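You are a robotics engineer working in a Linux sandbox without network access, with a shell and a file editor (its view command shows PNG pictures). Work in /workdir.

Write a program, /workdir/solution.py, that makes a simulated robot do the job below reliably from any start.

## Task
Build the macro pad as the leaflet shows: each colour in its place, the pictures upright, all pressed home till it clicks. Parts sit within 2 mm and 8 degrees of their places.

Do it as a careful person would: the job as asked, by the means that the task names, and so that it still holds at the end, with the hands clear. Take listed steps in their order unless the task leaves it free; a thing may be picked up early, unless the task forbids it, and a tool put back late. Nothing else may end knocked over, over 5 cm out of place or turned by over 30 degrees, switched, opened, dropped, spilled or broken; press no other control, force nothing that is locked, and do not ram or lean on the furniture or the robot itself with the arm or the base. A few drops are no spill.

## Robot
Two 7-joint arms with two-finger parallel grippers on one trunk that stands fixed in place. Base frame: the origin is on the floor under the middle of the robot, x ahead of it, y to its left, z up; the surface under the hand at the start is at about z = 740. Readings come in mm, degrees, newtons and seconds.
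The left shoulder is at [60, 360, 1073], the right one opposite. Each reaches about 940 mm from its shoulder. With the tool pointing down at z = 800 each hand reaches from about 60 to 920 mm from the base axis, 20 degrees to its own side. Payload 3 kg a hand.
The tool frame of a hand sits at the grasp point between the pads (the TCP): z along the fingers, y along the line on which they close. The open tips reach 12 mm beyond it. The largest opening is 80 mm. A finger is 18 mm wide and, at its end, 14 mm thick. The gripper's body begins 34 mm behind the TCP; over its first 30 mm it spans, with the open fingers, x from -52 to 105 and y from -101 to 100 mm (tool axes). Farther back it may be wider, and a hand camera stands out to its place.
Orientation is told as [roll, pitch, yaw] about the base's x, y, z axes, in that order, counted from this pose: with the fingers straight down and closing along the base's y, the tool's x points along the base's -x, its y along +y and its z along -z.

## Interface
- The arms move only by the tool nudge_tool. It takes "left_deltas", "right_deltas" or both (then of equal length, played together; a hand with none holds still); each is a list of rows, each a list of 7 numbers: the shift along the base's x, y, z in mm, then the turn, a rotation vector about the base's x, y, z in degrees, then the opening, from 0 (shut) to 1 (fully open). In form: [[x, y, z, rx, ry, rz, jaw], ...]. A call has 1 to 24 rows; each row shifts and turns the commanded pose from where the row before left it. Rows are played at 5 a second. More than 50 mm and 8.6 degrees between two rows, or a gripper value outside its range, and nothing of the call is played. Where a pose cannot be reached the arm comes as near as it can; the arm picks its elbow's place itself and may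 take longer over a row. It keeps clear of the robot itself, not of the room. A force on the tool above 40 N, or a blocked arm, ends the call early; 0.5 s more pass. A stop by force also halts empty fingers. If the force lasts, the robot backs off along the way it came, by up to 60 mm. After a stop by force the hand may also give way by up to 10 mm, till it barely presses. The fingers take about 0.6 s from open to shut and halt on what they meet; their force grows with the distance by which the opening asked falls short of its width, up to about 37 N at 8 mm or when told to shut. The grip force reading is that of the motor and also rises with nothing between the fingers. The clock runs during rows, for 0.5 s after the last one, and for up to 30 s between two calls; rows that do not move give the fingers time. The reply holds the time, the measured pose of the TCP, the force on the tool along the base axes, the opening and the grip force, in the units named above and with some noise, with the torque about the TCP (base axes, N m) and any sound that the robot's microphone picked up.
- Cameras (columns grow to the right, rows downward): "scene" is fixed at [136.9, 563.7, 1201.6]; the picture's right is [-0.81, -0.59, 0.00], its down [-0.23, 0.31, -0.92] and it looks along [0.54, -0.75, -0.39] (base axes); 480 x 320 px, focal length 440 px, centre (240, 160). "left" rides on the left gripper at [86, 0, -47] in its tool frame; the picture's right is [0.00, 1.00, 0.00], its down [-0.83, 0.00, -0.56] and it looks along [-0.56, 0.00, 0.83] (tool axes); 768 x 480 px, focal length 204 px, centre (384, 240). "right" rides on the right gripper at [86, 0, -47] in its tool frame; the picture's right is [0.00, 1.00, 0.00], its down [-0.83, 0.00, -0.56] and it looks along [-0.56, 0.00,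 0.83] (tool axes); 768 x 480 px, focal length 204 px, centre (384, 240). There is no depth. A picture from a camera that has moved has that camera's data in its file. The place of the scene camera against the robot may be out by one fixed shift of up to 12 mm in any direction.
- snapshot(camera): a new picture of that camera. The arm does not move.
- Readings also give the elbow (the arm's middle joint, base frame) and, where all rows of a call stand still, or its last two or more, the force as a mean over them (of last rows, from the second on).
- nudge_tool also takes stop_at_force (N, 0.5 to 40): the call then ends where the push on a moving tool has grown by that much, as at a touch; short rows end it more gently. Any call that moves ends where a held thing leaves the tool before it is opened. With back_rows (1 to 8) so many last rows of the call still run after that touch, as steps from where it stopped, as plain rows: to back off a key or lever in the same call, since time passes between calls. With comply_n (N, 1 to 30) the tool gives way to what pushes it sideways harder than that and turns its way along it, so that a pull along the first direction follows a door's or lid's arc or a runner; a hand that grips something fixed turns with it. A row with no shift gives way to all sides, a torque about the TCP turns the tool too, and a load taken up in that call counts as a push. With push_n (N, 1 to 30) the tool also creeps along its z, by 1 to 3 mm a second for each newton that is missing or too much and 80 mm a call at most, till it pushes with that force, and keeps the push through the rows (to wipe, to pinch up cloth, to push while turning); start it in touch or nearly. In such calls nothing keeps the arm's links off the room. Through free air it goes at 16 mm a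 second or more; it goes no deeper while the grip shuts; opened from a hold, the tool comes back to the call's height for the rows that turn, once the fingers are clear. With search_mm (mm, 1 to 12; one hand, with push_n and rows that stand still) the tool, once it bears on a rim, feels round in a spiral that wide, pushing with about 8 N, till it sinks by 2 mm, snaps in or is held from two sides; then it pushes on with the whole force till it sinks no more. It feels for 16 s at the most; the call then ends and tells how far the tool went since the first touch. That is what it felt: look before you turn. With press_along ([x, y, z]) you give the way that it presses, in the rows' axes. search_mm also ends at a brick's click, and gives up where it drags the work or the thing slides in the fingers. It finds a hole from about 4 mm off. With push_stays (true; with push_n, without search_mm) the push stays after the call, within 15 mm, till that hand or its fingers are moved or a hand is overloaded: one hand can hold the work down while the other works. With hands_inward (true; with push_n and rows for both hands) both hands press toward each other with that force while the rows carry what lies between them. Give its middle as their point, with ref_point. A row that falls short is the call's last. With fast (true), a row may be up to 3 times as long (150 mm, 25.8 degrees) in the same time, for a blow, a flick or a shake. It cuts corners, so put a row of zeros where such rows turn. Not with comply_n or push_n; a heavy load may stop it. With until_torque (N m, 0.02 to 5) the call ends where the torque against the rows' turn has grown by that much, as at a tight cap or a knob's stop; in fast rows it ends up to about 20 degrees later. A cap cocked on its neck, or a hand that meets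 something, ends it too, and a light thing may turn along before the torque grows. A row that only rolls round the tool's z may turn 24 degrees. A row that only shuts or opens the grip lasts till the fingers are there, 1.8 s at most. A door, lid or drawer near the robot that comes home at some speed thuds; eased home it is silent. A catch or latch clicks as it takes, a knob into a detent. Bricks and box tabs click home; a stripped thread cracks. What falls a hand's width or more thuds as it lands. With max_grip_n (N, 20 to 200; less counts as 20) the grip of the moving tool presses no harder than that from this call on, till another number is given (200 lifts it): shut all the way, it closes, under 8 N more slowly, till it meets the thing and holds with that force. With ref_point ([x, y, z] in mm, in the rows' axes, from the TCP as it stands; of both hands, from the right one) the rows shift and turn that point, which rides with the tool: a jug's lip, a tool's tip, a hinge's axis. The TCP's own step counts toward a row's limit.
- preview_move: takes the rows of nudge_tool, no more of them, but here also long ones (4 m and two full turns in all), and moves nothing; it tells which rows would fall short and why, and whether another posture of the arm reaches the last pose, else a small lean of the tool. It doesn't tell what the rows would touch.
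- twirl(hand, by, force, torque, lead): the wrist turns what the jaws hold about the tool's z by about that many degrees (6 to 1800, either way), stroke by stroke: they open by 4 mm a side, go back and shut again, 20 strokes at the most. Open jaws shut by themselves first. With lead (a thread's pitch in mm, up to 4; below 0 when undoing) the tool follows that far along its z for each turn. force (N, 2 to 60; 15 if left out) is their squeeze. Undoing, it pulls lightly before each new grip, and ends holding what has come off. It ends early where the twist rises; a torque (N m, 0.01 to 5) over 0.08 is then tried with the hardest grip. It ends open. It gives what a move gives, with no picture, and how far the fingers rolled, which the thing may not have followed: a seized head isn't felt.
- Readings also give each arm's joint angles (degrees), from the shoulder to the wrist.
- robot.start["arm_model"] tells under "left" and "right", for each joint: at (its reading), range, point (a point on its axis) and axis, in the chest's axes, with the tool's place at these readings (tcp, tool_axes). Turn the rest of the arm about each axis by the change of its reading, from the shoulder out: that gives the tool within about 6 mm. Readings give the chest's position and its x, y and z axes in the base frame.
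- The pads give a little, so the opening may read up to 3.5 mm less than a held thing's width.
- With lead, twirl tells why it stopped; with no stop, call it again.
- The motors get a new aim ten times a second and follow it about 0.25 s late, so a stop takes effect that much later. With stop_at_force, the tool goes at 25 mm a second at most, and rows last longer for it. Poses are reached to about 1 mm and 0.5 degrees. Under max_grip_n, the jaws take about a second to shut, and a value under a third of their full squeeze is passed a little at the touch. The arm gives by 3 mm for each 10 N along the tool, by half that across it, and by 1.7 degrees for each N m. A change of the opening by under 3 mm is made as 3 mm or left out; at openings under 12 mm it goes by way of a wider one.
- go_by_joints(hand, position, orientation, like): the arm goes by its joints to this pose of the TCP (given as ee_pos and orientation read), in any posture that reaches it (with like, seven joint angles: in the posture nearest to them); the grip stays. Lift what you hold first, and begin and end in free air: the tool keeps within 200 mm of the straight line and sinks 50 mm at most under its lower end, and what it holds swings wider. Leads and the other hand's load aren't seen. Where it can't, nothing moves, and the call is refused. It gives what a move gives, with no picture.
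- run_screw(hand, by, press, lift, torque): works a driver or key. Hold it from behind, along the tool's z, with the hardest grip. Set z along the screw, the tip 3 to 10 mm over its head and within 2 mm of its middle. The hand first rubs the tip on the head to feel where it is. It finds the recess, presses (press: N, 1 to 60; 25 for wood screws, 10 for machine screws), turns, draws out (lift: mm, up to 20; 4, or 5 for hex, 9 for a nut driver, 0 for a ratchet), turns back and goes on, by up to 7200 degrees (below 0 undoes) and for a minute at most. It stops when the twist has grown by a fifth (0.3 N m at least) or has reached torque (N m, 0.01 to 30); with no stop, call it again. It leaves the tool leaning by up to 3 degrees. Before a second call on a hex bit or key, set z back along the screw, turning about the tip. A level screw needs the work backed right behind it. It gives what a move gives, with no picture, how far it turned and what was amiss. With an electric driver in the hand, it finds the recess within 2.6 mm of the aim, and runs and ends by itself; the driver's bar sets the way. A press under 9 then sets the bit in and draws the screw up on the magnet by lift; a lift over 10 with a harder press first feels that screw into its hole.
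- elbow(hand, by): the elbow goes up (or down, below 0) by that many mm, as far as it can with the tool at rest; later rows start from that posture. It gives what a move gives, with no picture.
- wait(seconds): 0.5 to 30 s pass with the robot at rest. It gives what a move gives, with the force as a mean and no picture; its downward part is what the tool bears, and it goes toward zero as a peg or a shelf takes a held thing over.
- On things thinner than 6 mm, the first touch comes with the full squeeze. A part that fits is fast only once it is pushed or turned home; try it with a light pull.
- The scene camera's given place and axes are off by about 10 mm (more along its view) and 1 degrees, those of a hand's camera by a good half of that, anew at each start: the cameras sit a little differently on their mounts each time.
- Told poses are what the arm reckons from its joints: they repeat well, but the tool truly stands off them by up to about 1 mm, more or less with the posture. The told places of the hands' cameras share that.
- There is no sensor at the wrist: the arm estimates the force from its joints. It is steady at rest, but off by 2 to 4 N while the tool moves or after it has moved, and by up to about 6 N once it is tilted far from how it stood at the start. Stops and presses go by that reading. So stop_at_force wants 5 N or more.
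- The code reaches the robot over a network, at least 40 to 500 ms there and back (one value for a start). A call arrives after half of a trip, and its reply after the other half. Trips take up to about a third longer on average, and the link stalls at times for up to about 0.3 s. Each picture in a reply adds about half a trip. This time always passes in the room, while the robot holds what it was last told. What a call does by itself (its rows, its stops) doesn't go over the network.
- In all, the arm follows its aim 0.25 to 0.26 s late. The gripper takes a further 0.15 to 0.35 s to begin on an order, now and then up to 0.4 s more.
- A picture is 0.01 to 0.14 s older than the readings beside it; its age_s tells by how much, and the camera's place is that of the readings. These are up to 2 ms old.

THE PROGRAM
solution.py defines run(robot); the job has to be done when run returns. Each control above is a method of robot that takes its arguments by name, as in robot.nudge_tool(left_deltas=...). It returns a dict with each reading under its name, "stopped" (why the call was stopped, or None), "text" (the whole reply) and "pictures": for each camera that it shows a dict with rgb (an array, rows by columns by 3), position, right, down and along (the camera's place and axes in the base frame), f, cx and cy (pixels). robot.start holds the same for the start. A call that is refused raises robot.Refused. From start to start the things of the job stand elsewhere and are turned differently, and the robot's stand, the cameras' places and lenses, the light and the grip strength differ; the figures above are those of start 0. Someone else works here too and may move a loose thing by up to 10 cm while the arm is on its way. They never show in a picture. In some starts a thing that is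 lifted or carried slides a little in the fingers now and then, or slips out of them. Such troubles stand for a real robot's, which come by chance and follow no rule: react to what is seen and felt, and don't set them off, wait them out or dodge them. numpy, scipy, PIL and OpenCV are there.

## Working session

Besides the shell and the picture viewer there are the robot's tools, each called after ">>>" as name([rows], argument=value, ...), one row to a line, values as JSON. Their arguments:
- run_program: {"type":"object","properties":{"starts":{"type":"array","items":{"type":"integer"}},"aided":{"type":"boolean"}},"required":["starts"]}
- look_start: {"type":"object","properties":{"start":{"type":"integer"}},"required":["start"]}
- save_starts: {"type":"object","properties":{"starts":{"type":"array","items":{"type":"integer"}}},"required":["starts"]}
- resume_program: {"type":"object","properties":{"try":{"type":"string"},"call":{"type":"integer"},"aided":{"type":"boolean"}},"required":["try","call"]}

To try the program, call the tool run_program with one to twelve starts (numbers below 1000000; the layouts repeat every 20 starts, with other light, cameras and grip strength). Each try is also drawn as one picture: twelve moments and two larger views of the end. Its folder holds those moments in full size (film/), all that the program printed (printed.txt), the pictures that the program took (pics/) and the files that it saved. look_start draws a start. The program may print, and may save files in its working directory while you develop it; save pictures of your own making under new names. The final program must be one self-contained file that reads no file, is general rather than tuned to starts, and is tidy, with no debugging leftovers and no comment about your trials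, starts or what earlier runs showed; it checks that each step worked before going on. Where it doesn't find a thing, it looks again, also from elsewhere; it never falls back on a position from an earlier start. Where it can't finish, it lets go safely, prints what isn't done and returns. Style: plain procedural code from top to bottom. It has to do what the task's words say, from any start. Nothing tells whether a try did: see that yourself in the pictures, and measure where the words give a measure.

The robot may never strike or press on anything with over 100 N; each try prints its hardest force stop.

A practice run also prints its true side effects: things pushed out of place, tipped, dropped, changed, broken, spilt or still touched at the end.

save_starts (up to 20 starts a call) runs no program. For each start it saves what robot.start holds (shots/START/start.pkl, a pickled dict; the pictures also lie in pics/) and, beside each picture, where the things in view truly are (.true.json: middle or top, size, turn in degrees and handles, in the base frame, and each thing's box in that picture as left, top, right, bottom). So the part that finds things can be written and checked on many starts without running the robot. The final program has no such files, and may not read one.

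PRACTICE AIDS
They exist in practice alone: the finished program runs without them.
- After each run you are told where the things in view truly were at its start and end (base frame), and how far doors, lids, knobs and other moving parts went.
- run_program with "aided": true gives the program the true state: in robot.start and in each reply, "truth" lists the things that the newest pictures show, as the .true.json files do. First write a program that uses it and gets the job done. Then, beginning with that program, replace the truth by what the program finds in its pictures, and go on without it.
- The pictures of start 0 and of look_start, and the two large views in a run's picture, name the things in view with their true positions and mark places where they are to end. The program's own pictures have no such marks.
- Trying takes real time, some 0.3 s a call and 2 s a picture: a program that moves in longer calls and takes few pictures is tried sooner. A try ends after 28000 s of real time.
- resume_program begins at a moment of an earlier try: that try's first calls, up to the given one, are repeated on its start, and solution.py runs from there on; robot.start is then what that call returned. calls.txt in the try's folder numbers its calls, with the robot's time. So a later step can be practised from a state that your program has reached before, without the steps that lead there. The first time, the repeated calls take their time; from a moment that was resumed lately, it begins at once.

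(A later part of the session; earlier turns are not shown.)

>>> run_program(starts=[50,54,56,57,58], aided=true)

```text
start 50: the program crashed; ended at 0 s after 0 calls; force stops 0; side effects: none; picture: runs/040_start50/film.png
truly, at the start (base frame, mm): circuit board middle [603.0, 115.0, 775.0], turned -90.0 degrees; switch plate middle [701.0, 115.0, 761.0], turned -90.0 degrees; volume knob middle [751.0, -141.0, 756.0], turned 31.0 degrees; red switch middle [536.0, -196.0, 749.0], turned 87.0 degrees; orange play keycap middle [529.0, -156.0, 745.0], turned 3.0 degrees; yellow switch middle [756.0, -292.0, 757.0], turned -126.0 degrees; teal camera keycap middle [562.0, 9.0, 753.0], turned 176.0 degrees; blue switch middle [532.0, -339.0, 749.0], turned -57.0 degrees; white bell keycap middle [607.0, -210.0, 753.0], turned -96.0 degrees; green switch middle [637.0, -306.0, 757.0], turned -94.0 degrees; red microphone keycap middle [705.0, -338.0, 753.0], turned 113.0 degrees; white switch middle [507.0, -42.0, 748.0], turned -2.0 degrees; pink heart keycap middle [645.0, -245.0, 753.0], turned -178.0 degrees; purple switch middle [764.0, -3.0, 757.0], turned -47.0 degrees; black flash keycap middle [564.0, -158.0, 753.0], turned 32.0 degrees; macro pad base middle [630.0, -80.0, 760.0], turned -90.0 degrees
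truly, at the end (base frame, mm): circuit board middle [603.0, 115.0, 775.0], turned -90.0 degrees; switch plate middle [701.0, 115.0, 761.0], turned -90.0 degrees; volume knob middle [751.0, -141.0, 756.0], turned 31.0 degrees; red switch middle [536.0, -196.0, 749.0], turned 87.0 degrees; orange play keycap middle [529.0, -156.0, 745.0], turned 3.0 degrees; yellow switch middle [756.0, -292.0, 757.0], turned -126.0 degrees; teal camera keycap middle [562.0, 9.0, 753.0], turned 176.0 degrees; blue switch middle [532.0, -339.0, 749.0], turned -57.0 degrees; white bell keycap middle [607.0, -210.0, 753.0], turned -96.0 degrees; green switch middle [637.0, -306.0, 757.0], turned -94.0 degrees; red microphone keycap middle [705.0, -338.0, 753.0], turned 113.0 degrees; white switch middle [507.0, -42.0, 748.0], turned -2.0 degrees; pink heart keycap middle [645.0, -245.0, 753.0], turned -178.0 degrees; purple switch middle [764.0, -3.0, 757.0], turned -47.0 degrees; black flash keycap middle [564.0, -158.0, 753.0], turned 32.0 degrees; macro pad base middle [630.0, -80.0, 760.0], turned -90.0 degrees
Traceback (most recent call last):
  File "/workdir/dev.py", line 110, in run
    robot,job=start(robot)
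              ~~~~~^^^^^^^
  File "/workdir/dev.py", line 107, in start
    if os.path.exists('/workdir/patch.py'): exec(open('/workdir/patch.py').read(),globals())
                                            ~~~~^^^^^^^^^^^^^^^^^^^^^^^^^^^^^^^^^^^^^^^^^^^^
  File "<string>", line 1, in <module>
NameError: name 'robot' is not defined

start 54: the program crashed; ended at 0 s after 0 calls; force stops 0; side effects: none; picture: runs/040_start54/film.png
truly, at the start (base frame, mm): circuit board middle [553.0, 215.0, 775.0], turned -90.0 degrees; switch plate middle [651.0, 215.0, 761.0], turned -90.0 degrees; volume knob middle [713.0, 153.0, 756.0], turned 122.0 degrees; red switch middle [534.0, -107.0, 757.0], turned 13.0 degrees; orange play keycap middle [544.0, -147.0, 753.0], turned 0.0 degrees; yellow switch middle [649.0, 55.0, 757.0], turned 98.0 degrees; teal camera keycap middle [506.0, -12.0, 753.0], turned -131.0 degrees; blue switch middle [697.0, -241.0, 757.0], turned -48.0 degrees; white bell keycap middle [504.0, -49.0, 753.0], turned 156.0 degrees; green switch middle [673.0, -206.0, 760.0], turned -90.0 degrees; red microphone keycap middle [477.0, -193.0, 745.0], turned 84.0 degrees; white switch middle [519.0, -232.0, 757.0], turned 121.0 degrees; pink heart keycap middle [499.0, -148.0, 753.0], turned 83.0 degrees; purple switch middle [729.0, -184.0, 749.0], turned -95.0 degrees; black flash keycap middle [481.0, 48.0, 745.0], turned -56.0 degrees; macro pad base middle [580.0, 20.0, 760.0], turned -90.0 degrees
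truly, at the end (base frame, mm): circuit board middle [553.0, 215.0, 775.0], turned -90.0 degrees; switch plate middle [651.0, 215.0, 761.0], turned -90.0 degrees; volume knob middle [713.0, 153.0, 756.0], turned 122.0 degrees; red switch middle [534.0, -107.0, 757.0], turned 13.0 degrees; orange play keycap middle [544.0, -147.0, 753.0], turned 0.0 degrees; yellow switch middle [649.0, 55.0, 757.0], turned 98.0 degrees; teal camera keycap middle [506.0, -12.0, 753.0], turned -131.0 degrees; blue switch middle [697.0, -241.0, 757.0], turned -48.0 degrees; white bell keycap middle [504.0, -49.0, 753.0], turned 156.0 degrees; green switch middle [673.0, -206.0, 760.0], turned -90.0 degrees; red microphone keycap middle [477.0, -193.0, 745.0], turned 84.0 degrees; white switch middle [519.0, -232.0, 757.0], turned 121.0 degrees; pink heart keycap middle [499.0, -148.0, 753.0], turned 83.0 degrees; purple switch middle [729.0, -184.0, 749.0], turned -95.0 degrees; black flash keycap middle [481.0, 48.0, 745.0], turned -56.0 degrees; macro pad base middle [580.0, 20.0, 760.0], turned -90.0 degrees
Traceback (most recent call last):
  File "/workdir/dev.py", line 110, in run
    robot,job=start(robot)
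              ~~~~~^^^^^^^
  File "/workdir/dev.py", line 107, in start
    if os.path.exists('/workdir/patch.py'): exec(open('/workdir/patch.py').read(),globals())
                                            ~~~~^^^^^^^^^^^^^^^^^^^^^^^^^^^^^^^^^^^^^^^^^^^^
  File "<string>", line 1, in <module>
NameError: name 'robot' is not defined

start 56: the program crashed; ended at 0 s after 0 calls; force stops 0; side effects: none; picture: runs/040_start56/film.png
truly, at the start (base frame, mm): circuit board middle [603.0, 215.0, 775.0], turned -90.0 degrees; switch plate middle [701.0, 215.0, 761.0], turned -90.0 degrees; volume knob middle [784.0, 157.0, 751.0], turned 99.0 degrees; red switch middle [652.0, -240.0, 757.0], turned 81.0 degrees; orange play keycap middle [533.0, -44.0, 749.0], turned -150.0 degrees; yellow switch middle [781.0, 89.0, 749.0], turned -55.0 degrees; teal camera keycap middle [804.0, -241.0, 745.0], turned 121.0 degrees; blue switch middle [525.0, 46.0, 749.0], turned 128.0 degrees; white bell keycap middle [537.0, -225.0, 750.0], turned 103.0 degrees; green switch middle [601.0, -237.0, 757.0], turned -40.0 degrees; red microphone keycap middle [548.0, -102.0, 753.0], turned -159.0 degrees; white switch middle [644.0, -89.0, 757.0], turned 121.0 degrees; pink heart keycap middle [589.0, -117.0, 753.0], turned 12.0 degrees; purple switch middle [747.0, -64.0, 757.0], turned 85.0 degrees; black flash keycap middle [637.0, 124.0, 753.0], turned 55.0 degrees; macro pad base middle [630.0, 20.0, 760.0], turned -90.0 degrees
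truly, at the end (base frame, mm): circuit board middle [603.0, 215.0, 775.0], turned -90.0 degrees; switch plate middle [701.0, 215.0, 761.0], turned -90.0 degrees; volume knob middle [784.0, 157.0, 751.0], turned 99.0 degrees; red switch middle [652.0, -240.0, 757.0], turned 81.0 degrees; orange play keycap middle [533.0, -44.0, 749.0], turned -150.0 degrees; yellow switch middle [781.0, 89.0, 749.0], turned -55.0 degrees; teal camera keycap middle [804.0, -241.0, 745.0], turned 121.0 degrees; blue switch middle [525.0, 46.0, 749.0], turned 128.0 degrees; white bell keycap middle [537.0, -225.0, 750.0], turned 103.0 degrees; green switch middle [601.0, -237.0, 757.0], turned -40.0 degrees; red microphone keycap middle [548.0, -102.0, 753.0], turned -159.0 degrees; white switch middle [644.0, -89.0, 757.0], turned 121.0 degrees; pink heart keycap middle [589.0, -117.0, 753.0], turned 12.0 degrees; purple switch middle [747.0, -64.0, 757.0], turned 85.0 degrees; black flash keycap middle [637.0, 124.0, 753.0], turned 55.0 degrees; macro pad base middle [630.0, 20.0, 760.0], turned -90.0 degrees
Traceback (most recent call last):
  File "/workdir/dev.py", line 110, in run
    robot,job=start(robot)
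              ~~~~~^^^^^^^
  File "/workdir/dev.py", line 107, in start
    if os.path.exists('/workdir/patch.py'): exec(open('/workdir/patch.py').read(),globals())
                                            ~~~~^^^^^^^^^^^^^^^^^^^^^^^^^^^^^^^^^^^^^^^^^^^^
  File "<string>", line 1, in <module>
NameError: name 'robot' is not defined

start 57: the program crashed; ended at 0 s after 0 calls; force stops 0; side effects: none; picture: runs/040_start57/film.png
truly, at the start (base frame, mm): circuit board middle [603.0, 265.0, 775.0], turned -90.0 degrees; switch plate middle [701.0, 265.0, 761.0], turned -90.0 degrees; volume knob middle [793.0, 231.0, 748.0], turned -176.0 degrees; red switch middle [547.0, -44.0, 757.0], turned -31.0 degrees; orange play keycap middle [597.0, -193.0, 753.0], turned -29.0 degrees; yellow switch middle [689.0, 7.0, 757.0], turned 109.0 degrees; teal camera keycap middle [780.0, -195.0, 745.0], turned 127.0 degrees; blue switch middle [530.0, -133.0, 749.0], turned 156.0 degrees; white bell keycap middle [677.0, -183.0, 753.0], turned 30.0 degrees; green switch middle [525.0, -1.0, 748.0], turned -88.0 degrees; red microphone keycap middle [625.0, -108.0, 753.0], turned -87.0 degrees; white switch middle [569.0, 46.0, 757.0], turned -58.0 degrees; pink heart keycap middle [564.0, 117.0, 753.0], turned -68.0 degrees; purple switch middle [790.0, -3.0, 749.0], turned -83.0 degrees; black flash keycap middle [641.0, -148.0, 753.0], turned 86.0 degrees; macro pad base middle [630.0, 70.0, 760.0], turned -90.0 degrees
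truly, at the end (base frame, mm): circuit board middle [603.0, 265.0, 775.0], turned -90.0 degrees; switch plate middle [701.0, 265.0, 761.0], turned -90.0 degrees; volume knob middle [793.0, 231.0, 748.0], turned -176.0 degrees; red switch middle [547.0, -44.0, 757.0], turned -31.0 degrees; orange play keycap middle [597.0, -193.0, 753.0], turned -29.0 degrees; yellow switch middle [689.0, 7.0, 757.0], turned 109.0 degrees; teal camera keycap middle [780.0, -195.0, 745.0], turned 127.0 degrees; blue switch middle [530.0, -133.0, 749.0], turned 156.0 degrees; white bell keycap middle [677.0, -183.0, 753.0], turned 30.0 degrees; green switch middle [525.0, -1.0, 748.0], turned -88.0 degrees; red microphone keycap middle [625.0, -108.0, 753.0], turned -87.0 degrees; white switch middle [569.0, 46.0, 757.0], turned -58.0 degrees; pink heart keycap middle [564.0, 117.0, 753.0], turned -68.0 degrees; purple switch middle [790.0, -3.0, 749.0], turned -83.0 degrees; black flash keycap middle [641.0, -148.0, 753.0], turned 86.0 degrees; macro pad base middle [630.0, 70.0, 760.0], turned -90.0 degrees
Traceback (most recent call last):
  File "/workdir/dev.py", line 110, in run
    robot,job=start(robot)
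              ~~~~~^^^^^^^
  File "/workdir/dev.py", line 107, in start
    if os.path.exists('/workdir/patch.py'): exec(open('/workdir/patch.py').read(),globals())
                                            ~~~~^^^^^^^^^^^^^^^^^^^^^^^^^^^^^^^^^^^^^^^^^^^^
  File "<string>", line 1, in <module>
NameError: name 'robot' is not defined

start 58: the program crashed; ended at 0 s after 0 calls; force stops 0; side effects: none; picture: runs/040_start58/film.png
truly, at the start (base frame, mm): circuit board middle [603.0, 215.0, 775.0], turned -90.0 degrees; switch plate middle [701.0, 215.0, 761.0], turned -90.0 degrees; volume knob middle [780.0, -167.0, 748.0], turned -18.0 degrees; red switch middle [530.0, -42.0, 749.0], turned -7.0 degrees; orange play keycap middle [694.0, -230.0, 753.0], turned -84.0 degrees; yellow switch middle [755.0, -110.0, 757.0], turned -94.0 degrees; teal camera keycap middle [644.0, 163.0, 753.0], turned 4.0 degrees; blue switch middle [551.0, 34.0, 757.0], turned 141.0 degrees; white bell keycap middle [589.0, -205.0, 753.0], turned 178.0 degrees; green switch middle [614.0, -152.0, 757.0], turned -19.0 degrees; red microphone keycap middle [536.0, -121.0, 750.0], turned 149.0 degrees; white switch middle [637.0, -118.0, 757.0], turned -84.0 degrees; pink heart keycap middle [533.0, 150.0, 745.0], turned -90.0 degrees; purple switch middle [729.0, 88.0, 757.0], turned 108.0 degrees; black flash keycap middle [532.0, -219.0, 749.0], turned -26.0 degrees; macro pad base middle [630.0, 20.0, 760.0], turned -90.0 degrees
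truly, at the end (base frame, mm): circuit board middle [603.0, 215.0, 775.0], turned -90.0 degrees; switch plate middle [701.0, 215.0, 761.0], turned -90.0 degrees; volume knob middle [780.0, -167.0, 748.0], turned -18.0 degrees; red switch middle [530.0, -42.0, 749.0], turned -7.0 degrees; orange play keycap middle [694.0, -230.0, 753.0], turned -84.0 degrees; yellow switch middle [755.0, -110.0, 757.0], turned -94.0 degrees; teal camera keycap middle [644.0, 163.0, 753.0], turned 4.0 degrees; blue switch middle [551.0, 34.0, 757.0], turned 141.0 degrees; white bell keycap middle [589.0, -205.0, 753.0], turned 178.0 degrees; green switch middle [614.0, -152.0, 757.0], turned -19.0 degrees; red microphone keycap middle [536.0, -121.0, 750.0], turned 149.0 degrees; white switch middle [637.0, -118.0, 757.0], turned -84.0 degrees; pink heart keycap middle [533.0, 150.0, 745.0], turned -90.0 degrees; purple switch middle [729.0, 88.0, 757.0], turned 108.0 degrees; black flash keycap middle [532.0, -219.0, 749.0], turned -26.0 degrees; macro pad base middle [630.0, 20.0, 760.0], turned -90.0 degrees
Traceback (most recent call last):
  File "/workdir/dev.py", line 110, in run
    robot,job=start(robot)
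              ~~~~~^^^^^^^
  File "/workdir/dev.py", line 107, in start
    if os.path.exists('/workdir/patch.py'): exec(open('/workdir/patch.py').read(),globals())
                                            ~~~~^^^^^^^^^^^^^^^^^^^^^^^^^^^^^^^^^^^^^^^^^^^^
  File "<string>", line 1, in <module>
NameError: name 'robot' is not defined
```

```bash
cd /workdir && cat patch.py && cat dev.py && cat solution.py && ls && wc -l src/*.py
```

```text
_put=sol.put_in_place; _r=np.random.default_rng(int(abs(robot.start['left_ee_pos'][0]*10))); _done=set()
def put(job,part,plan):
    k=job.parts.index(part)
    if part.name not in _done and _r.random()<(.45 if k<2 else .25 if k<8 else .6):
        _done.add(part.name)
        at=job.base.pose@shift(_r.uniform(-55,45) if k>1 else _r.uniform(-110,10),_r.uniform(-18,18) if k>1 else _r.uniform(-8,30),plan.way.pose[2,3]-760+30)
        goal=shift(*at[:3,3]-plan.way.pose[:3,3])@plan.way.pose
        if sol.travel(job,goal) and job.load is not None:
            log('DROP',part.name); sol.lose(job,part,sol.tool(job)); sol.set_jaw(job,min(opening(job)+12,80))
        return
    _put(job,part,plan)
sol.put_in_place=put
"""development wrapper: logging, truth comparison, state saving"""
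import os,time,pickle,traceback,json
os.environ['OMP_NUM_THREADS']='1';os.environ['OPENBLAS_NUM_THREADS']='1'
import numpy as np, cv2
import sol
from sol import *
np.set_printoptions(suppress=True,linewidth=200,precision=1)
S=SimpleNamespace(verbose=0,fmax=0,fails=0,calls=0,truth={},job=None,log=None,pics=0,t0=time.time(),views=[])
def log(*a):
    t=S.job.reply['time'] if S.job else 0
    S.log.write(f'{S.calls:4d} {t:5.0f} '+' '.join(str(x) for x in a).replace('np.float64','').replace('np.float32','')+'\n'); S.log.flush()
class Spy:
    def __init__(s,r): s.r=r; s.start=r.start; s.Refused=r.Refused
    def __getattr__(s,n):
        f=getattr(s.r,n)
        def g(**k):
            out=f(**k); S.calls+=1
            if n=='snapshot':
                S.pics+=1
                for t in out.get('truth') or []: S.truth[t['name']]=t
            if n!='snapshot': S.fmax=max(S.fmax,out[S.job.hand+'_contact_force'][2])
            if S.verbose and n!='snapshot': log('      .',np.round(out[S.job.hand+'_ee_pos'],1),np.round(out[S.job.hand+'_orientation'],1),'F',np.round(out[S.job.hand+'_contact_force'],1),'w',out[S.job.hand+'_gripper_width'],out['text'].split('\n')[-1][:100] if S.verbose>1 else '')
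            if out.get('stopped'): log('   STOP',out['stopped'][:18]+out['stopped'][30:90].replace('the force on the tool changed by as much as was asked','touch'),np.round(out[S.job.hand+'_contact_force'],1),np.round(out[S.job.hand+'_ee_pos'],1))
            for l in out['text'].split('\n'):
                if 'heard' in l: log('   ',l[:80],np.round(out[S.job.hand+'_contact_force'],1),np.round(out[S.job.hand+'_ee_pos'],1))
            return out
        return g
def ps(T): return 'None' if T is None else f'{T[:3,3].round(1)} h{heading_of(T):.1f} t{tilt_of(T):.0f}'
def tr(part,T=None):
    t=S.truth.get({'base':'macro pad base'}.get(part.name,part.name)); T=part.pose if T is None else T
    if not t or T is None: return ''
    c=apply(T,(part.shape.corners.max(0)+part.shape.corners.min(0))/2)
    return f"| err {(c-t['centre']).round(1)} yaw {t['yaw']} tilt {t['tilt']}"
def pl(p):
    if p is None: return 'None'
    w=p.way
    return f'{p.hand} rpy{angles(p.hand,p.pick).round()} at{p.pick[:3,3].round(1)} jaw{p.jaw:.0f} cost{p.cost:.1f} '+(f'DIRECT spin{w.spin} d{w.depth} s{w.slide}' if w else f'ASIDE pitch{p.pitch}')
def after(name,fn):
    f=getattr(sol,name)
    def g(*a,**k):
        r=f(*a,**k); m=fn(r,*a,**k)
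        if m: log(name,m)
        return r
    setattr(sol,name,g)
def before(name,fn):
    f=getattr(sol,name)
    def g(*a,**k):
        m=fn(*a,**k)
        if m: log(name,m)
        return f(*a,**k)
    setattr(sol,name,g)
def save(job,part):
    r=job.robot; job.robot=None; sh=[(t,t.shape) for t in job.parts+[job.mat,job.base]]; rep=job.reply
    for t,_ in sh: t.shape=None
    job.reply=None
    pickle.dump(job,open(f'state_{S.calls}.pkl','wb'))
    for t,s in sh: t.shape=s
    job.robot=r; job.reply=rep
    return f'==== {part.name} (cpu {time.process_time():.0f}, pics {S.pics})'
def keep(v,job):
    S.views.append({'call':S.calls,'pose':v.pose,'tool':v.tool,'focal':v.focal,'centre':v.centre,'grey':job.eyes[job.hand].grey,'hand':job.hand,'jaw':opening(job),'rgb':np.uint8(np.round(v.image*job.eyes[job.hand].grey))})
    pickle.dump(S.views.pop(),open(f'v_{S.calls:04d}.pkl','wb'))
def hook():
    after('picture',keep)
    after('find_base',lambda r,job,*a:f'{r} {job.hand} {ps(job.base.pose)} {tr(job.base)}')
    after('calibrate',lambda r,job:f'{r} {job.hand} mount {job.eyes[job.hand].mount[:3,3]} grey {job.eyes[job.hand].grey} {ps(job.base.pose)} {tr(job.base)}')
    after('locate_pad',lambda r,job,v:f'{r} {ps(job.base.pose)} {tr(job.base)}')
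    after('fit_flat',lambda r,t,*a:f'{t.name} {ps(r[0])} s{r[1]:.2f}')
    after('fit_part',lambda r,t,*a:setattr(S,'merit',r[1]))
    after('find_leaflet',lambda r,*a:ps(r))
    after('recognise',lambda r,job,v,near:f'at {near.round()} '+('None' if r is None else f'{r[1].name} m{r[0]:.0f} {ps(r[2])} {tr(r[1],r[2])}'))
    after('survey',lambda r,job,*a,**k:'missing '+str([p.name for p in job.parts if p.pose is None]))
    after('examine',lambda r,job,p,h:f'{r} {p.name} {ps(p.pose)} on_place {on_place(job,p)} off {(inv(job.base.pose@p.place)@p.pose)[:3,3] if distance(job.base.pose@p.place,p.pose)<12 else ""} {tr(p)} m{getattr(S,"merit",0):.0f}')
    after('read_flash',lambda r,job,p:f'{p.legible} {ps(p.pose)} {tr(p)}')
    after('look',lambda r,job,t,*a,**k:'' if r else f'NO VIEW {t}')
    after('travel',lambda r,job,g:'' if r or job.reply['stopped'] else f'FAILED {angles(job.hand,g).round()} off {distance(g,sol.tool(job)):.0f} {angle(g,sol.tool(job)):.0f} {np.int32(job.reply[job.hand+"_joint angles"])}')
    after('twisted',lambda r,job:r and str(np.int32(job.reply[job.hand+"_joint angles"])))
    after('plan_for',lambda r,job,p:'' if r else 'NONE')
    before('handle',lambda job,p,plan:f'{p.name} {pl(plan)}')
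    after('take',lambda r,job,p,plan:f'{job.load is not None} w{opening(job):.1f}')
    after('set_jaw',lambda r,job,w:f'{opening(job)}' if w==0 and opening(job)>1 else '')
    def inhand(job,p,plan):
        S.goalz=(job.base.pose@p.place@shift(z=KINDS[p.kind].proud)@inv(job.held))[2,3]
    before('put_in_place',inhand)
    def held_log(r,job,g):
        if job.load is not None and S.truth:
            job.robot.snapshot(camera=job.hand); log('put_in_place',tr(job.load,sol.tool(job)@job.held))
    after('travel',held_log)
    after('put_in_place',lambda r,job,p,*a:'NOT-SEATED' if job.load is not None else '')
    before('survey',lambda job,*a,**k:'start')
    before('let_go',lambda job,*a:f"dz {sol.tool(job)[2,3]-getattr(S,'goalz',0):.1f} {ps(sol.tool(job))} w{opening(job):.1f} F{np.round(job.reply[job.hand+'_contact_force'],1)}")
    after('press',lambda r,job,p:f'{r} Fmax {S.fmax}'); before('press',lambda job,p:setattr(S,'fmax',0))
    before('install',save)
    def bail(r,job,p):
        S.fails=0 if r else S.fails+1
        if S.fails>=3: raise RuntimeError('press fails')
    after('press',bail)
def start(robot):
    S.log=open('log.txt','w'); hook(); robot=Spy(robot); job=S.job=new_job(robot)
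    if robot.start['time']>1:
        path=open('/workdir/resume.txt').read().strip(); S.calls=int(path.split('_')[-1][:-4])
        old=pickle.load(open(path,'rb'))
        for t in old.parts+[old.mat,old.base]: t.shape=model(t.kind,t.symbol); t.stock=getattr(t,'stock',t.pose)
        old.robot=robot; old.reply=robot.start; job=S.job=SimpleNamespace(**{**vars(job),**vars(old)})
        sol.prepare=lambda job:True
    sol.new_job=lambda robot:job
    if os.path.exists('/workdir/patch.py'): exec(open('/workdir/patch.py').read(),globals())
    return robot,job
def run(robot):
    robot,job=start(robot)
    try: sol.run(robot)
    except Exception: log(traceback.format_exc()); print(traceback.format_exc()[-600:])
    log('END cpu',round(time.process_time()),'real',round(time.time()-S.t0))
import sys
sys.path.insert(0,'/workdir')
from dev import run
L
__pycache__
base1.py
build.sh
cal0.py
cal1.py
crop.py
dev
dev.py
ds.py
dv.py
e1.py
ed.py
lib0.py
mv0.py
ov.py
patch.py
pics
resume.txt
runs
shots
show_truth.py
sol.py
sol_v1.py
solution.py
src
start0
t1.py
t10.py
t11.py
t12.py
t13.py
t14.py
t15.py
t16.py
t17.py
t18.py
t19.py
t2.py
t20.py
t21.py
t22.py
t23.py
t24.py
t25.py
t26.py
t27.py
t28.py
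t29.py
t3.py
t30.py
t31.py
t32.py
t4.py
t5.py
t6.py
t7.py
t8.py
t9.py
vis.py
wrapper.py
  137 src/a_head.py
  158 src/b_models.py
  311 src/c_fit.py
  203 src/d_hand.py
  253 src/e_look.py
  180 src/f_plan.py
  191 src/g_work.py
 1433 total
```

```bash
cd /workdir && sed -i "s/robot.start\['left_ee_pos'\]/S.job.reply['left_ee_pos']/" patch.py && head -1 patch.py && cat src/a_head.py src/b_models.py
```

```text
_put=sol.put_in_place; _r=np.random.default_rng(int(abs(S.job.reply['left_ee_pos'][0]*10))); _done=set()
"""Builds the macro pad: board, plate, switches, keycaps and knob, each pressed home.

The hand cameras are first calibrated on the ring printed on the pad's base. Things are then located
by fitting small solid models to pairs of pictures. Each part goes through one loop: look at it, then
press it home if it sits on its place, carry it there if it can be taken squarely, or else turn it
over on a free patch of the table.

Lengths are in mm, angles in degrees and forces in N. Poses are 4 x 4 matrices in the robot's base frame.
"""
from contextlib import suppress
from functools import lru_cache
from itertools import product
from types import SimpleNamespace

import cv2
import numpy as np
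from numpy.linalg import inv, lstsq, norm
from scipy.ndimage import gaussian_filter, maximum_filter
from scipy.optimize import least_squares, linear_sum_assignment
from scipy.spatial.transform import Rotation

# The leaflet's plan in the pad's frame (x toward the knob, y to the top of the pictures): place, switch,
# keycap and picture. This order leaves the most room for the fingers between the keys.
PLAN = [((14, 15), 'blue', 'white', 'bell'), ((14, -15), 'purple', 'black', 'flash'),
        ((-16, 15), 'yellow', 'teal', 'camera'), ((-16, -15), 'white', 'pink', 'heart'),
        ((-46, 15), 'red', 'orange', 'play'), ((-46, -15), 'green', 'red', 'microphone')]
KNOB_AT = (46, 0)
POSTS = [(-64, 21), (-64, -21), (65, 12), (65, -12)]
TABLE = 740
TABLE_EDGE = 250

# Colours as multiples of the grey of the mat that the kit lies on.
PALETTE = {
    'red': (1.03, .4, .36), 'yellow': (1.26, 1.01, .34), 'blue': (.37, .52, .87), 'green': (.45, .8, .49),
    'white': (1.25, 1.2, 1.14), 'purple': (.69, .47, .86), 'orange': (1.25, .67, .29), 'teal': (.32, .75, .73),
    'pink': (1.12, .68, .8), 'black': (.33, .33, .33), 'steel': (1.55, 1.52, 1.54), 'brass': (1.4, 1.07, .42),
    'slate': (.5, .49, .57), 'laminate': (.37, .67, .47), 'grey': (1, 1, 1), 'dim': (.55, .55, .55),
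    'wood': (1.34, 1.13, .86), 'paper': (1.2, 1.15, 1.1),
}
SYMBOLS = {
    'play': [(-2.9, 4.4), (-2.9, -4.4), (4.4, 0)],
    'camera': [(-5.1, 2.3), (-5.1, -2.3), (-4.5, -2.9), (1.3, -2.9), (1.9, -2.3), (1.9, -.5), (5.3, -3),
               (5.3, 3), (1.9, .5), (1.9, 2.3), (1.3, 2.9), (-4.5, 2.9)],
    'bell': [(0, 4.6), (-1.8, 3.8), (-2.6, 1.6), (-4.5, -2.6), (-.6, -2.6), (-1.1, -3.7), (0, -4.7),
             (1.1, -3.7), (.6, -2.6), (4.5, -2.6), (2.6, 1.6), (1.8, 3.8)],
    'microphone': [(0, 5.1), (-1.4, 4.5), (-2, 3.1), (-2, .1), (-.7, -1.6), (-.7, -3.9), (-3.1, -3.9),
                   (-3.1, -5.4), (3.1, -5.4), (3.1, -3.9), (.7, -3.9), (.7, -1.6), (2, .1), (2, 3.1), (1.4, 4.5)],
    'heart': [(0, 2.9), (-1.2, 4), (-3, 4.1), (-4.6, 2.7), (-4.5, .6), (0, -4.7), (4.5, .6), (4.6, 2.7),
              (3, 4.1), (1.2, 4)],
    'flash': [(1.9, 5.68), (-4.03, -.9), (-.66, -.87), (-1.9, -5.68), (4.03, 1.17), (.66, 1.13)],
}

# Per kind of part. rests: tilts at which it lies still. spins: turns about its axis at which it can be
# gripped. same: turns that leave it unchanged. width, waist: size and height of the gripped faces.
# depths: how far the finger tips may pass the waist. top: height of the face that is pressed.
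# proud: how far it stands above its place before it clicks; the board only rests on the posts.
# lead_in: the force that it may take to slide into place.
KINDS = {
    'board': SimpleNamespace(rests=(0,), spins=(0, 180), same=(0,), width=58, waist=-.8,
                             depths=(2.3, 1.5), top=0, proud=0, lead_in=9),
    'plate': SimpleNamespace(rests=(0,), spins=(0, 180), same=(0,), width=58, waist=-2,
                             depths=(3.3, 2.3, 1, -.3), top=0, proud=1.3, lead_in=9),
    'switch': SimpleNamespace(rests=(0, 31, 74, 98, 124, 140), spins=range(0, 360, 90), same=range(0, 360, 90),
                              width=15, waist=1.5, depths=(4, 2.6, 1.5), top=9, proud=1.3, lead_in=7),
    'cap': SimpleNamespace(rests=(0, 92, 112, 180), spins=range(0, 360, 90), same=(0,), width=18, waist=-2.5,
                           depths=(4, 2.5, 1.5, .7, 0), top=5.5, proud=1.2, lead_in=7),
    'knob': SimpleNamespace(rests=(0, 85, 180), spins=range(0, 360, 30), same=range(0, 360, 30), width=22,
                            waist=2, depths=(4, 2.5, 1, 0), top=8.5, proud=1.2, lead_in=16),
}
FLAT = ('mat', 'base', 'board', 'plate')
LEVELS = TABLE + np.array([0, 8, 15, 23, 31, 38])

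SIDE = {'left': 1, 'right': -1}
DOWN = np.diag([-1., 1, -1, 1])
RIGHTS_ITSELF = 40
TIP = 12
LENS = np.array([86, 0, -47])
GRIP = 20
LOOKOUTS = (600, 40), (570, 160), (560, -100), (500, 0)
rng = np.random.default_rng(0)


# ---------------------------------------------------------------- geometry

def shift(x=0, y=0, z=0):
    pose = np.eye(4)
    pose[:3, 3] = x, y, z
    return pose


def turn(roll=0, pitch=0, yaw=0):
    pose = np.eye(4)
    pose[:3, :3] = Rotation.from_euler('xyz', [roll, pitch, yaw], degrees=True).as_matrix()
    return pose


def nudged(poses, steps):
    """The poses, each shifted by steps[:3] and turned about its origin by the rotation vector steps[3:]."""
    out = np.broadcast_to(poses, steps.shape[:-1] + (4, 4)).copy()
    turns = Rotation.from_rotvec(steps[..., 3:].reshape(-1, 3), degrees=True).as_matrix()
    out[..., :3, :3] = turns.reshape(steps.shape[:-1] + (3, 3)) @ out[..., :3, :3]
    out[..., :3, 3] += steps[..., :3]
    return out


def apply(pose, points):
    return np.asarray(points, float) @ pose[:3, :3].T + pose[:3, 3]


def unit(vectors):
    return vectors / np.maximum(norm(vectors, axis=-1, keepdims=True), 1e-9)


def lattice(*axes):
    return np.array(list(product(*axes)), float)


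def tilt_of(poses):
    return np.degrees(np.arccos(np.clip(poses[..., 2, 2], -1, 1)))


def heading_of(pose):
    return np.degrees(np.arctan2(-pose[0, 1], pose[1, 1]))


def level(pose, height):
    return shift(*pose[:2, 3], height) @ turn(yaw=heading_of(pose))


def distance(a, b):
    return norm(a[:3, 3] - b[:3, 3])


def angle(a, b):
    return np.degrees(np.arccos(np.clip(((a[:3, :3] * b[:3, :3]).sum() - 1) / 2, -1, 1)))


# ---------------------------------------------------------------- models of the things

def polygon(radius, sides=4, at=(0, 0), stretch=(0, 0)):
    a = (np.arange(sides) + .5) * 2 * np.pi / sides
    ring = np.c_[np.cos(a), np.sin(a)]
    return ring * radius / np.cos(np.pi / sides) + np.sign(ring) * stretch + at


def solid(profile, sides=4, at=(0, 0), stretch=(0, 0)):
    """A stack of polygons; the profile lists (radius, height, colour of the band that follows)."""
    return SimpleNamespace(profile=profile, sides=sides, at=at, stretch=stretch)


def slab(length, width, low, high, colour, at=(0, 0), sides=4):
    r = min(length, width) / 2
    return solid([(0, low, colour), (r, low, colour), (r, high, colour), (0, high, None)],
                 sides, at, (length / 2 - r, width / 2 - r))


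def drawing(kind, symbol=None):
    """Solids and printed outlines of a thing. Flat things have their origin on top, parts in the middle."""
    keys = [key[0] for key in PLAN]
    post_holes = [(polygon(2.7, 12, at), 0, 'dim') for at in POSTS]
    if kind == 'mat':
        strips = [slab(122, 22, 0, 7, 'dim', (178, y)) for y in (22, 68)]
        rails = [slab(8, 40, 0, 13, 'dim', at) for at in product((-225, -165), (-52, 46))]
        return [slab(570, 220, -8, 0, 'grey')] + strips + rails, []
    if kind == 'base':
        body = solid([(0, -12, 'slate'), (35, -12, 'slate'), (35, -1.2, 'slate'), (33.8, 0, 'slate'), (0, 0, None)],
                     stretch=(41, 0))
        posts = [slab(d, d, 0, z, 'brass', at, 6) for at in POSTS for d, z in ((8.6, 4), (4.4, 12))]
        return [body] + posts, [(polygon(13.2, 24, KNOB_AT), 0, 'orange'), (polygon(9.9, 24, KNOB_AT), 0, 'slate')]
    if kind == 'board':
        encoder = [slab(12, 12, 0, 6.5, 'steel', KNOB_AT), slab(6, 6, 6.5, 24.4, 'steel', KNOB_AT, 10)]
        prints = [(polygon(r, 4, at), 0, ink) for at in keys for r, ink in ((7.3, 'white'), (6.7, 'laminate'))]
        return [slab(140, 58, -1.6, 0, 'laminate')] + encoder, prints + post_holes
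    if kind == 'plate':
        holes = [(polygon(7.05, 4, at), 0, 'dim') for at in keys + [KNOB_AT]]
        return [slab(140, 58, -1.5, 0, 'brass')], holes + post_holes
    if kind == 'switch':
        housing = solid([(0, -6, 'black'), (6, -6, 'black'), (6.95, -3.6, 'black'), (6.95, -1.1, 'body'),
                         (7.7, -1.1, 'body'), (7.25, 3.2, 'body'), (5.7, 5.5, 'body'), (3.3, 5.5, 'black'),
                         (0, 5.5, None)])
        pin = solid([(0, -9, 'black'), (1, -9, 'black'), (1.9, -8, 'black'), (1.9, -6, None)], 10)
        return [housing, pin, slab(4, 1.2, 5.5, 9, 'body'), slab(1.2, 4, 5.5, 9, 'body')], []
    if kind == 'cap':
        shell = solid([(0, 0, 'body'), (2.3, 0, 'body'), (2.3, -3.5, 'body'), (8, -3.5, 'body'), (8, -5.5, 'body'),
                       (8.9, -5.5, 'body'), (8.8, .9, 'body'), (7, 5.5, 'body'), (0, 5.5, None)])
        return [shell], [(SYMBOLS[symbol], 5.5, 'black' if symbol in ('heart', 'bell') else 'white')]
    return [solid([(0, 0, 'black'), (3.2, 0, 'black'), (3.2, -8.5, 'body'), (10.7, -8.5, 'knurl'),
                   (10.7, 4.6, 'body'), (11, 4.6, 'body'), (10.6, 8.5, 'body'), (0, 8.5, None)], 24)], []


def rings_of(body):
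    return [np.c_[polygon(r, body.sides, body.at, body.stretch), np.full(body.sides, z)] for r, z, _ in body.profile]


def inside(solids, points):
    hit = np.zeros(points.shape[:-1], bool)
    for body in solids:
        outline = np.array([band[:2] for band in body.profile], float)
        outline = np.vstack([(0, outline[0, 1]), outline, (0, outline[-1, 1])])
        low = outline[:, 1].min() - .2
        section = np.zeros((int(np.ptp(outline[:, 1]) * 10) + 6, int(outline[:, 0].max() * 10) + 4), np.uint8)
        cv2.fillPoly(section, [np.round((outline - (0, low)) * 10).astype(np.int32)], 1)
        x, y = (np.abs(points[..., i] - body.at[i]) - body.stretch[i] for i in (0, 1))
        radius = np.maximum(x, y) if body.sides == 4 else np.hypot(x, y)
        hit |= section[np.clip((points[..., 2] - low) * 10 + .5, 0, section.shape[0] - 1).astype(int),
                       np.clip(radius * 10 + .5, 0, section.shape[1] - 1).astype(int)] > 0
    return hit


def faces_and_edges(solids, prints):
    faces, edges = [], []
    for body in solids:
        rings, below = rings_of(body), None
        for a, b, (_, _, colour) in zip(rings, rings[1:], body.profile):
            a2, b2 = np.roll(a, -1, 0), np.roll(b, -1, 0)
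            normal = unit(np.cross(b2 - a, b - a2))
            for k in range(body.sides):
                faces.append((a[k], a2[k], b[k], b2[k], normal[k], colour))
                edges.append((a[k], b[k], normal[k], normal[k - 1], .3 * (colour == 'knurl')))
                if below:
                    edges.append((a[k], a2[k], normal[k], below[0][k], colour != below[1]))
            below = normal, colour
    up = np.array([0, 0, 1.])
    for outline, z, _ in prints:
        ring = np.c_[outline, np.full(len(outline), z)]
        edges += [(a, b, up, up, 1) for a, b in zip(ring, np.roll(ring, -1, 0))]
    return faces, [edge for edge in edges if edge[4] or edge[2] @ edge[3] < .999]


def direction_bin(d):
    rise = np.arctan2(d[..., 2], np.hypot(d[..., 0], d[..., 1])) / np.pi + .5
    heading = np.arctan2(d[..., 1], d[..., 0]) / (2 * np.pi) + .5
    return np.minimum(rise * 18, 17).astype(int) * 24 + np.minimum(heading * 24, 23).astype(int)


@lru_cache(None)
def model(kind, symbol=None):
    """Points spread over a thing's faces and edges, with how much each shows from every direction."""
    solids, prints = drawing(kind, symbol)
    faces, edges = faces_and_edges(solids, prints)
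    rise, heading = (lattice(np.arange(-85, 90, 10), np.arange(-172.5, 180, 15)) * np.pi / 180).T
    sights = np.c_[np.cos(rise) * np.cos(heading), np.cos(rise) * np.sin(heading), np.sin(rise)]
    areas = np.array([norm(np.cross(f[3] - f[0], f[2] - f[1])) / 2 for f in faces])
    lengths = np.array([norm(e[1] - e[0]) for e in edges])
    samples = []
    for i in range(1600):
        sizes = lengths if i % 2 else areas
        ends = np.cumsum(sizes)
        at = (i // 2 * .6180339887) % 1 * ends[-1]
        k = np.searchsorted(ends, at, 'right')
        u = (ends[k] - at) / sizes[k]
        if i % 2:
            a, b, n1, n2, marked = edges[k]
            facing = (sights @ n1 > 0) * 1 + (sights @ n2 > 0)
            strength = np.choose(facing, [0, 1, max(marked, .5 * (n1 @ n2 < .95))])
            weight = 2.5 * ends[-1] * strength * norm(np.cross(sights, unit(b - a)), axis=1)
            samples.append((a + u * (b - a), unit(n1 + n2), unit(b - a), None, weight))
            continue
        a, a2, b, b2, normal, colour = faces[k]
        w1, w2 = norm(a2 - a), norm(b2 - b)
        v = u if abs(w1 - w2) < 1e-6 else (np.sqrt(w1 ** 2 + u * (w2 ** 2 - w1 ** 2)) - w1) / (w2 - w1)
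        across = (i // 2 * .7548776662) % 1
        point = (1 - v) * (a + across * (a2 - a)) + v * (b + across * (b2 - b))
        weight = ends[-1] * np.maximum(sights @ normal, 0) * (kind not in FLAT)
        for outline, z, ink in prints:
            if abs(point[2] - z) < .01 and cv2.pointPolygonTest(np.float32(outline), tuple(point[:2]), False) > 0:
                colour, weight = ink, 3 * weight
        samples.append((point, normal, np.zeros(3), colour, weight))
    points, normals, tangents, colours, weights = zip(*samples)
    points, weights = np.float32(points), np.float32(weights).T.copy()
    for reach in (0, .4, .8, 1.5, 2.5, 4, 6, 8, 11):
        weights[inside(solids, np.float32(points + .15 * np.array(normals) + reach * sights[:, None]))] = 0
    names = sorted(set(colours) - {None})
    corners = [np.vstack(rings_of(body)) for body in solids]
    return SimpleNamespace(points=points, tangents=np.float32(tangents), weights=weights, colours=names,
                           layers=np.array([8 + names.index(c) if c else -1 for c in colours]),
                           corners=np.unique(np.vstack(corners).round(3), axis=0),
                           boxes=[(shift(*(c.max(0) + c.min(0)) / 2), np.ptp(c, axis=0) / 2) for c in corners])


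def new_thing(name, kind, colour=None, symbol=None, place=(0, 0, 0)):
    return SimpleNamespace(name=name, kind=kind, colour=colour, symbol=symbol, shape=model(kind, symbol),
                           place=shift(*place), pose=None, stock=None, home=False, legible=symbol != 'flash')


def list_parts():
    """The parts in the leaflet's order, each with its place in the pad's frame."""
    parts = [new_thing('circuit board', 'board', place=(0, 0, 5.6)),
             new_thing('switch plate', 'plate', place=(0, 0, 10.8))]
    parts += [new_thing(f'{colour} switch', 'switch', colour, place=(*at, 12)) for at, colour, _, _ in PLAN]
    parts += [new_thing(f'{colour} {symbol} keycap', 'cap', colour, symbol, (*at, 22.5))
              for at, _, colour, symbol in PLAN]
    return parts + [new_thing('volume knob', 'knob', 'steel', place=(*KNOB_AT, 25.5))]
```

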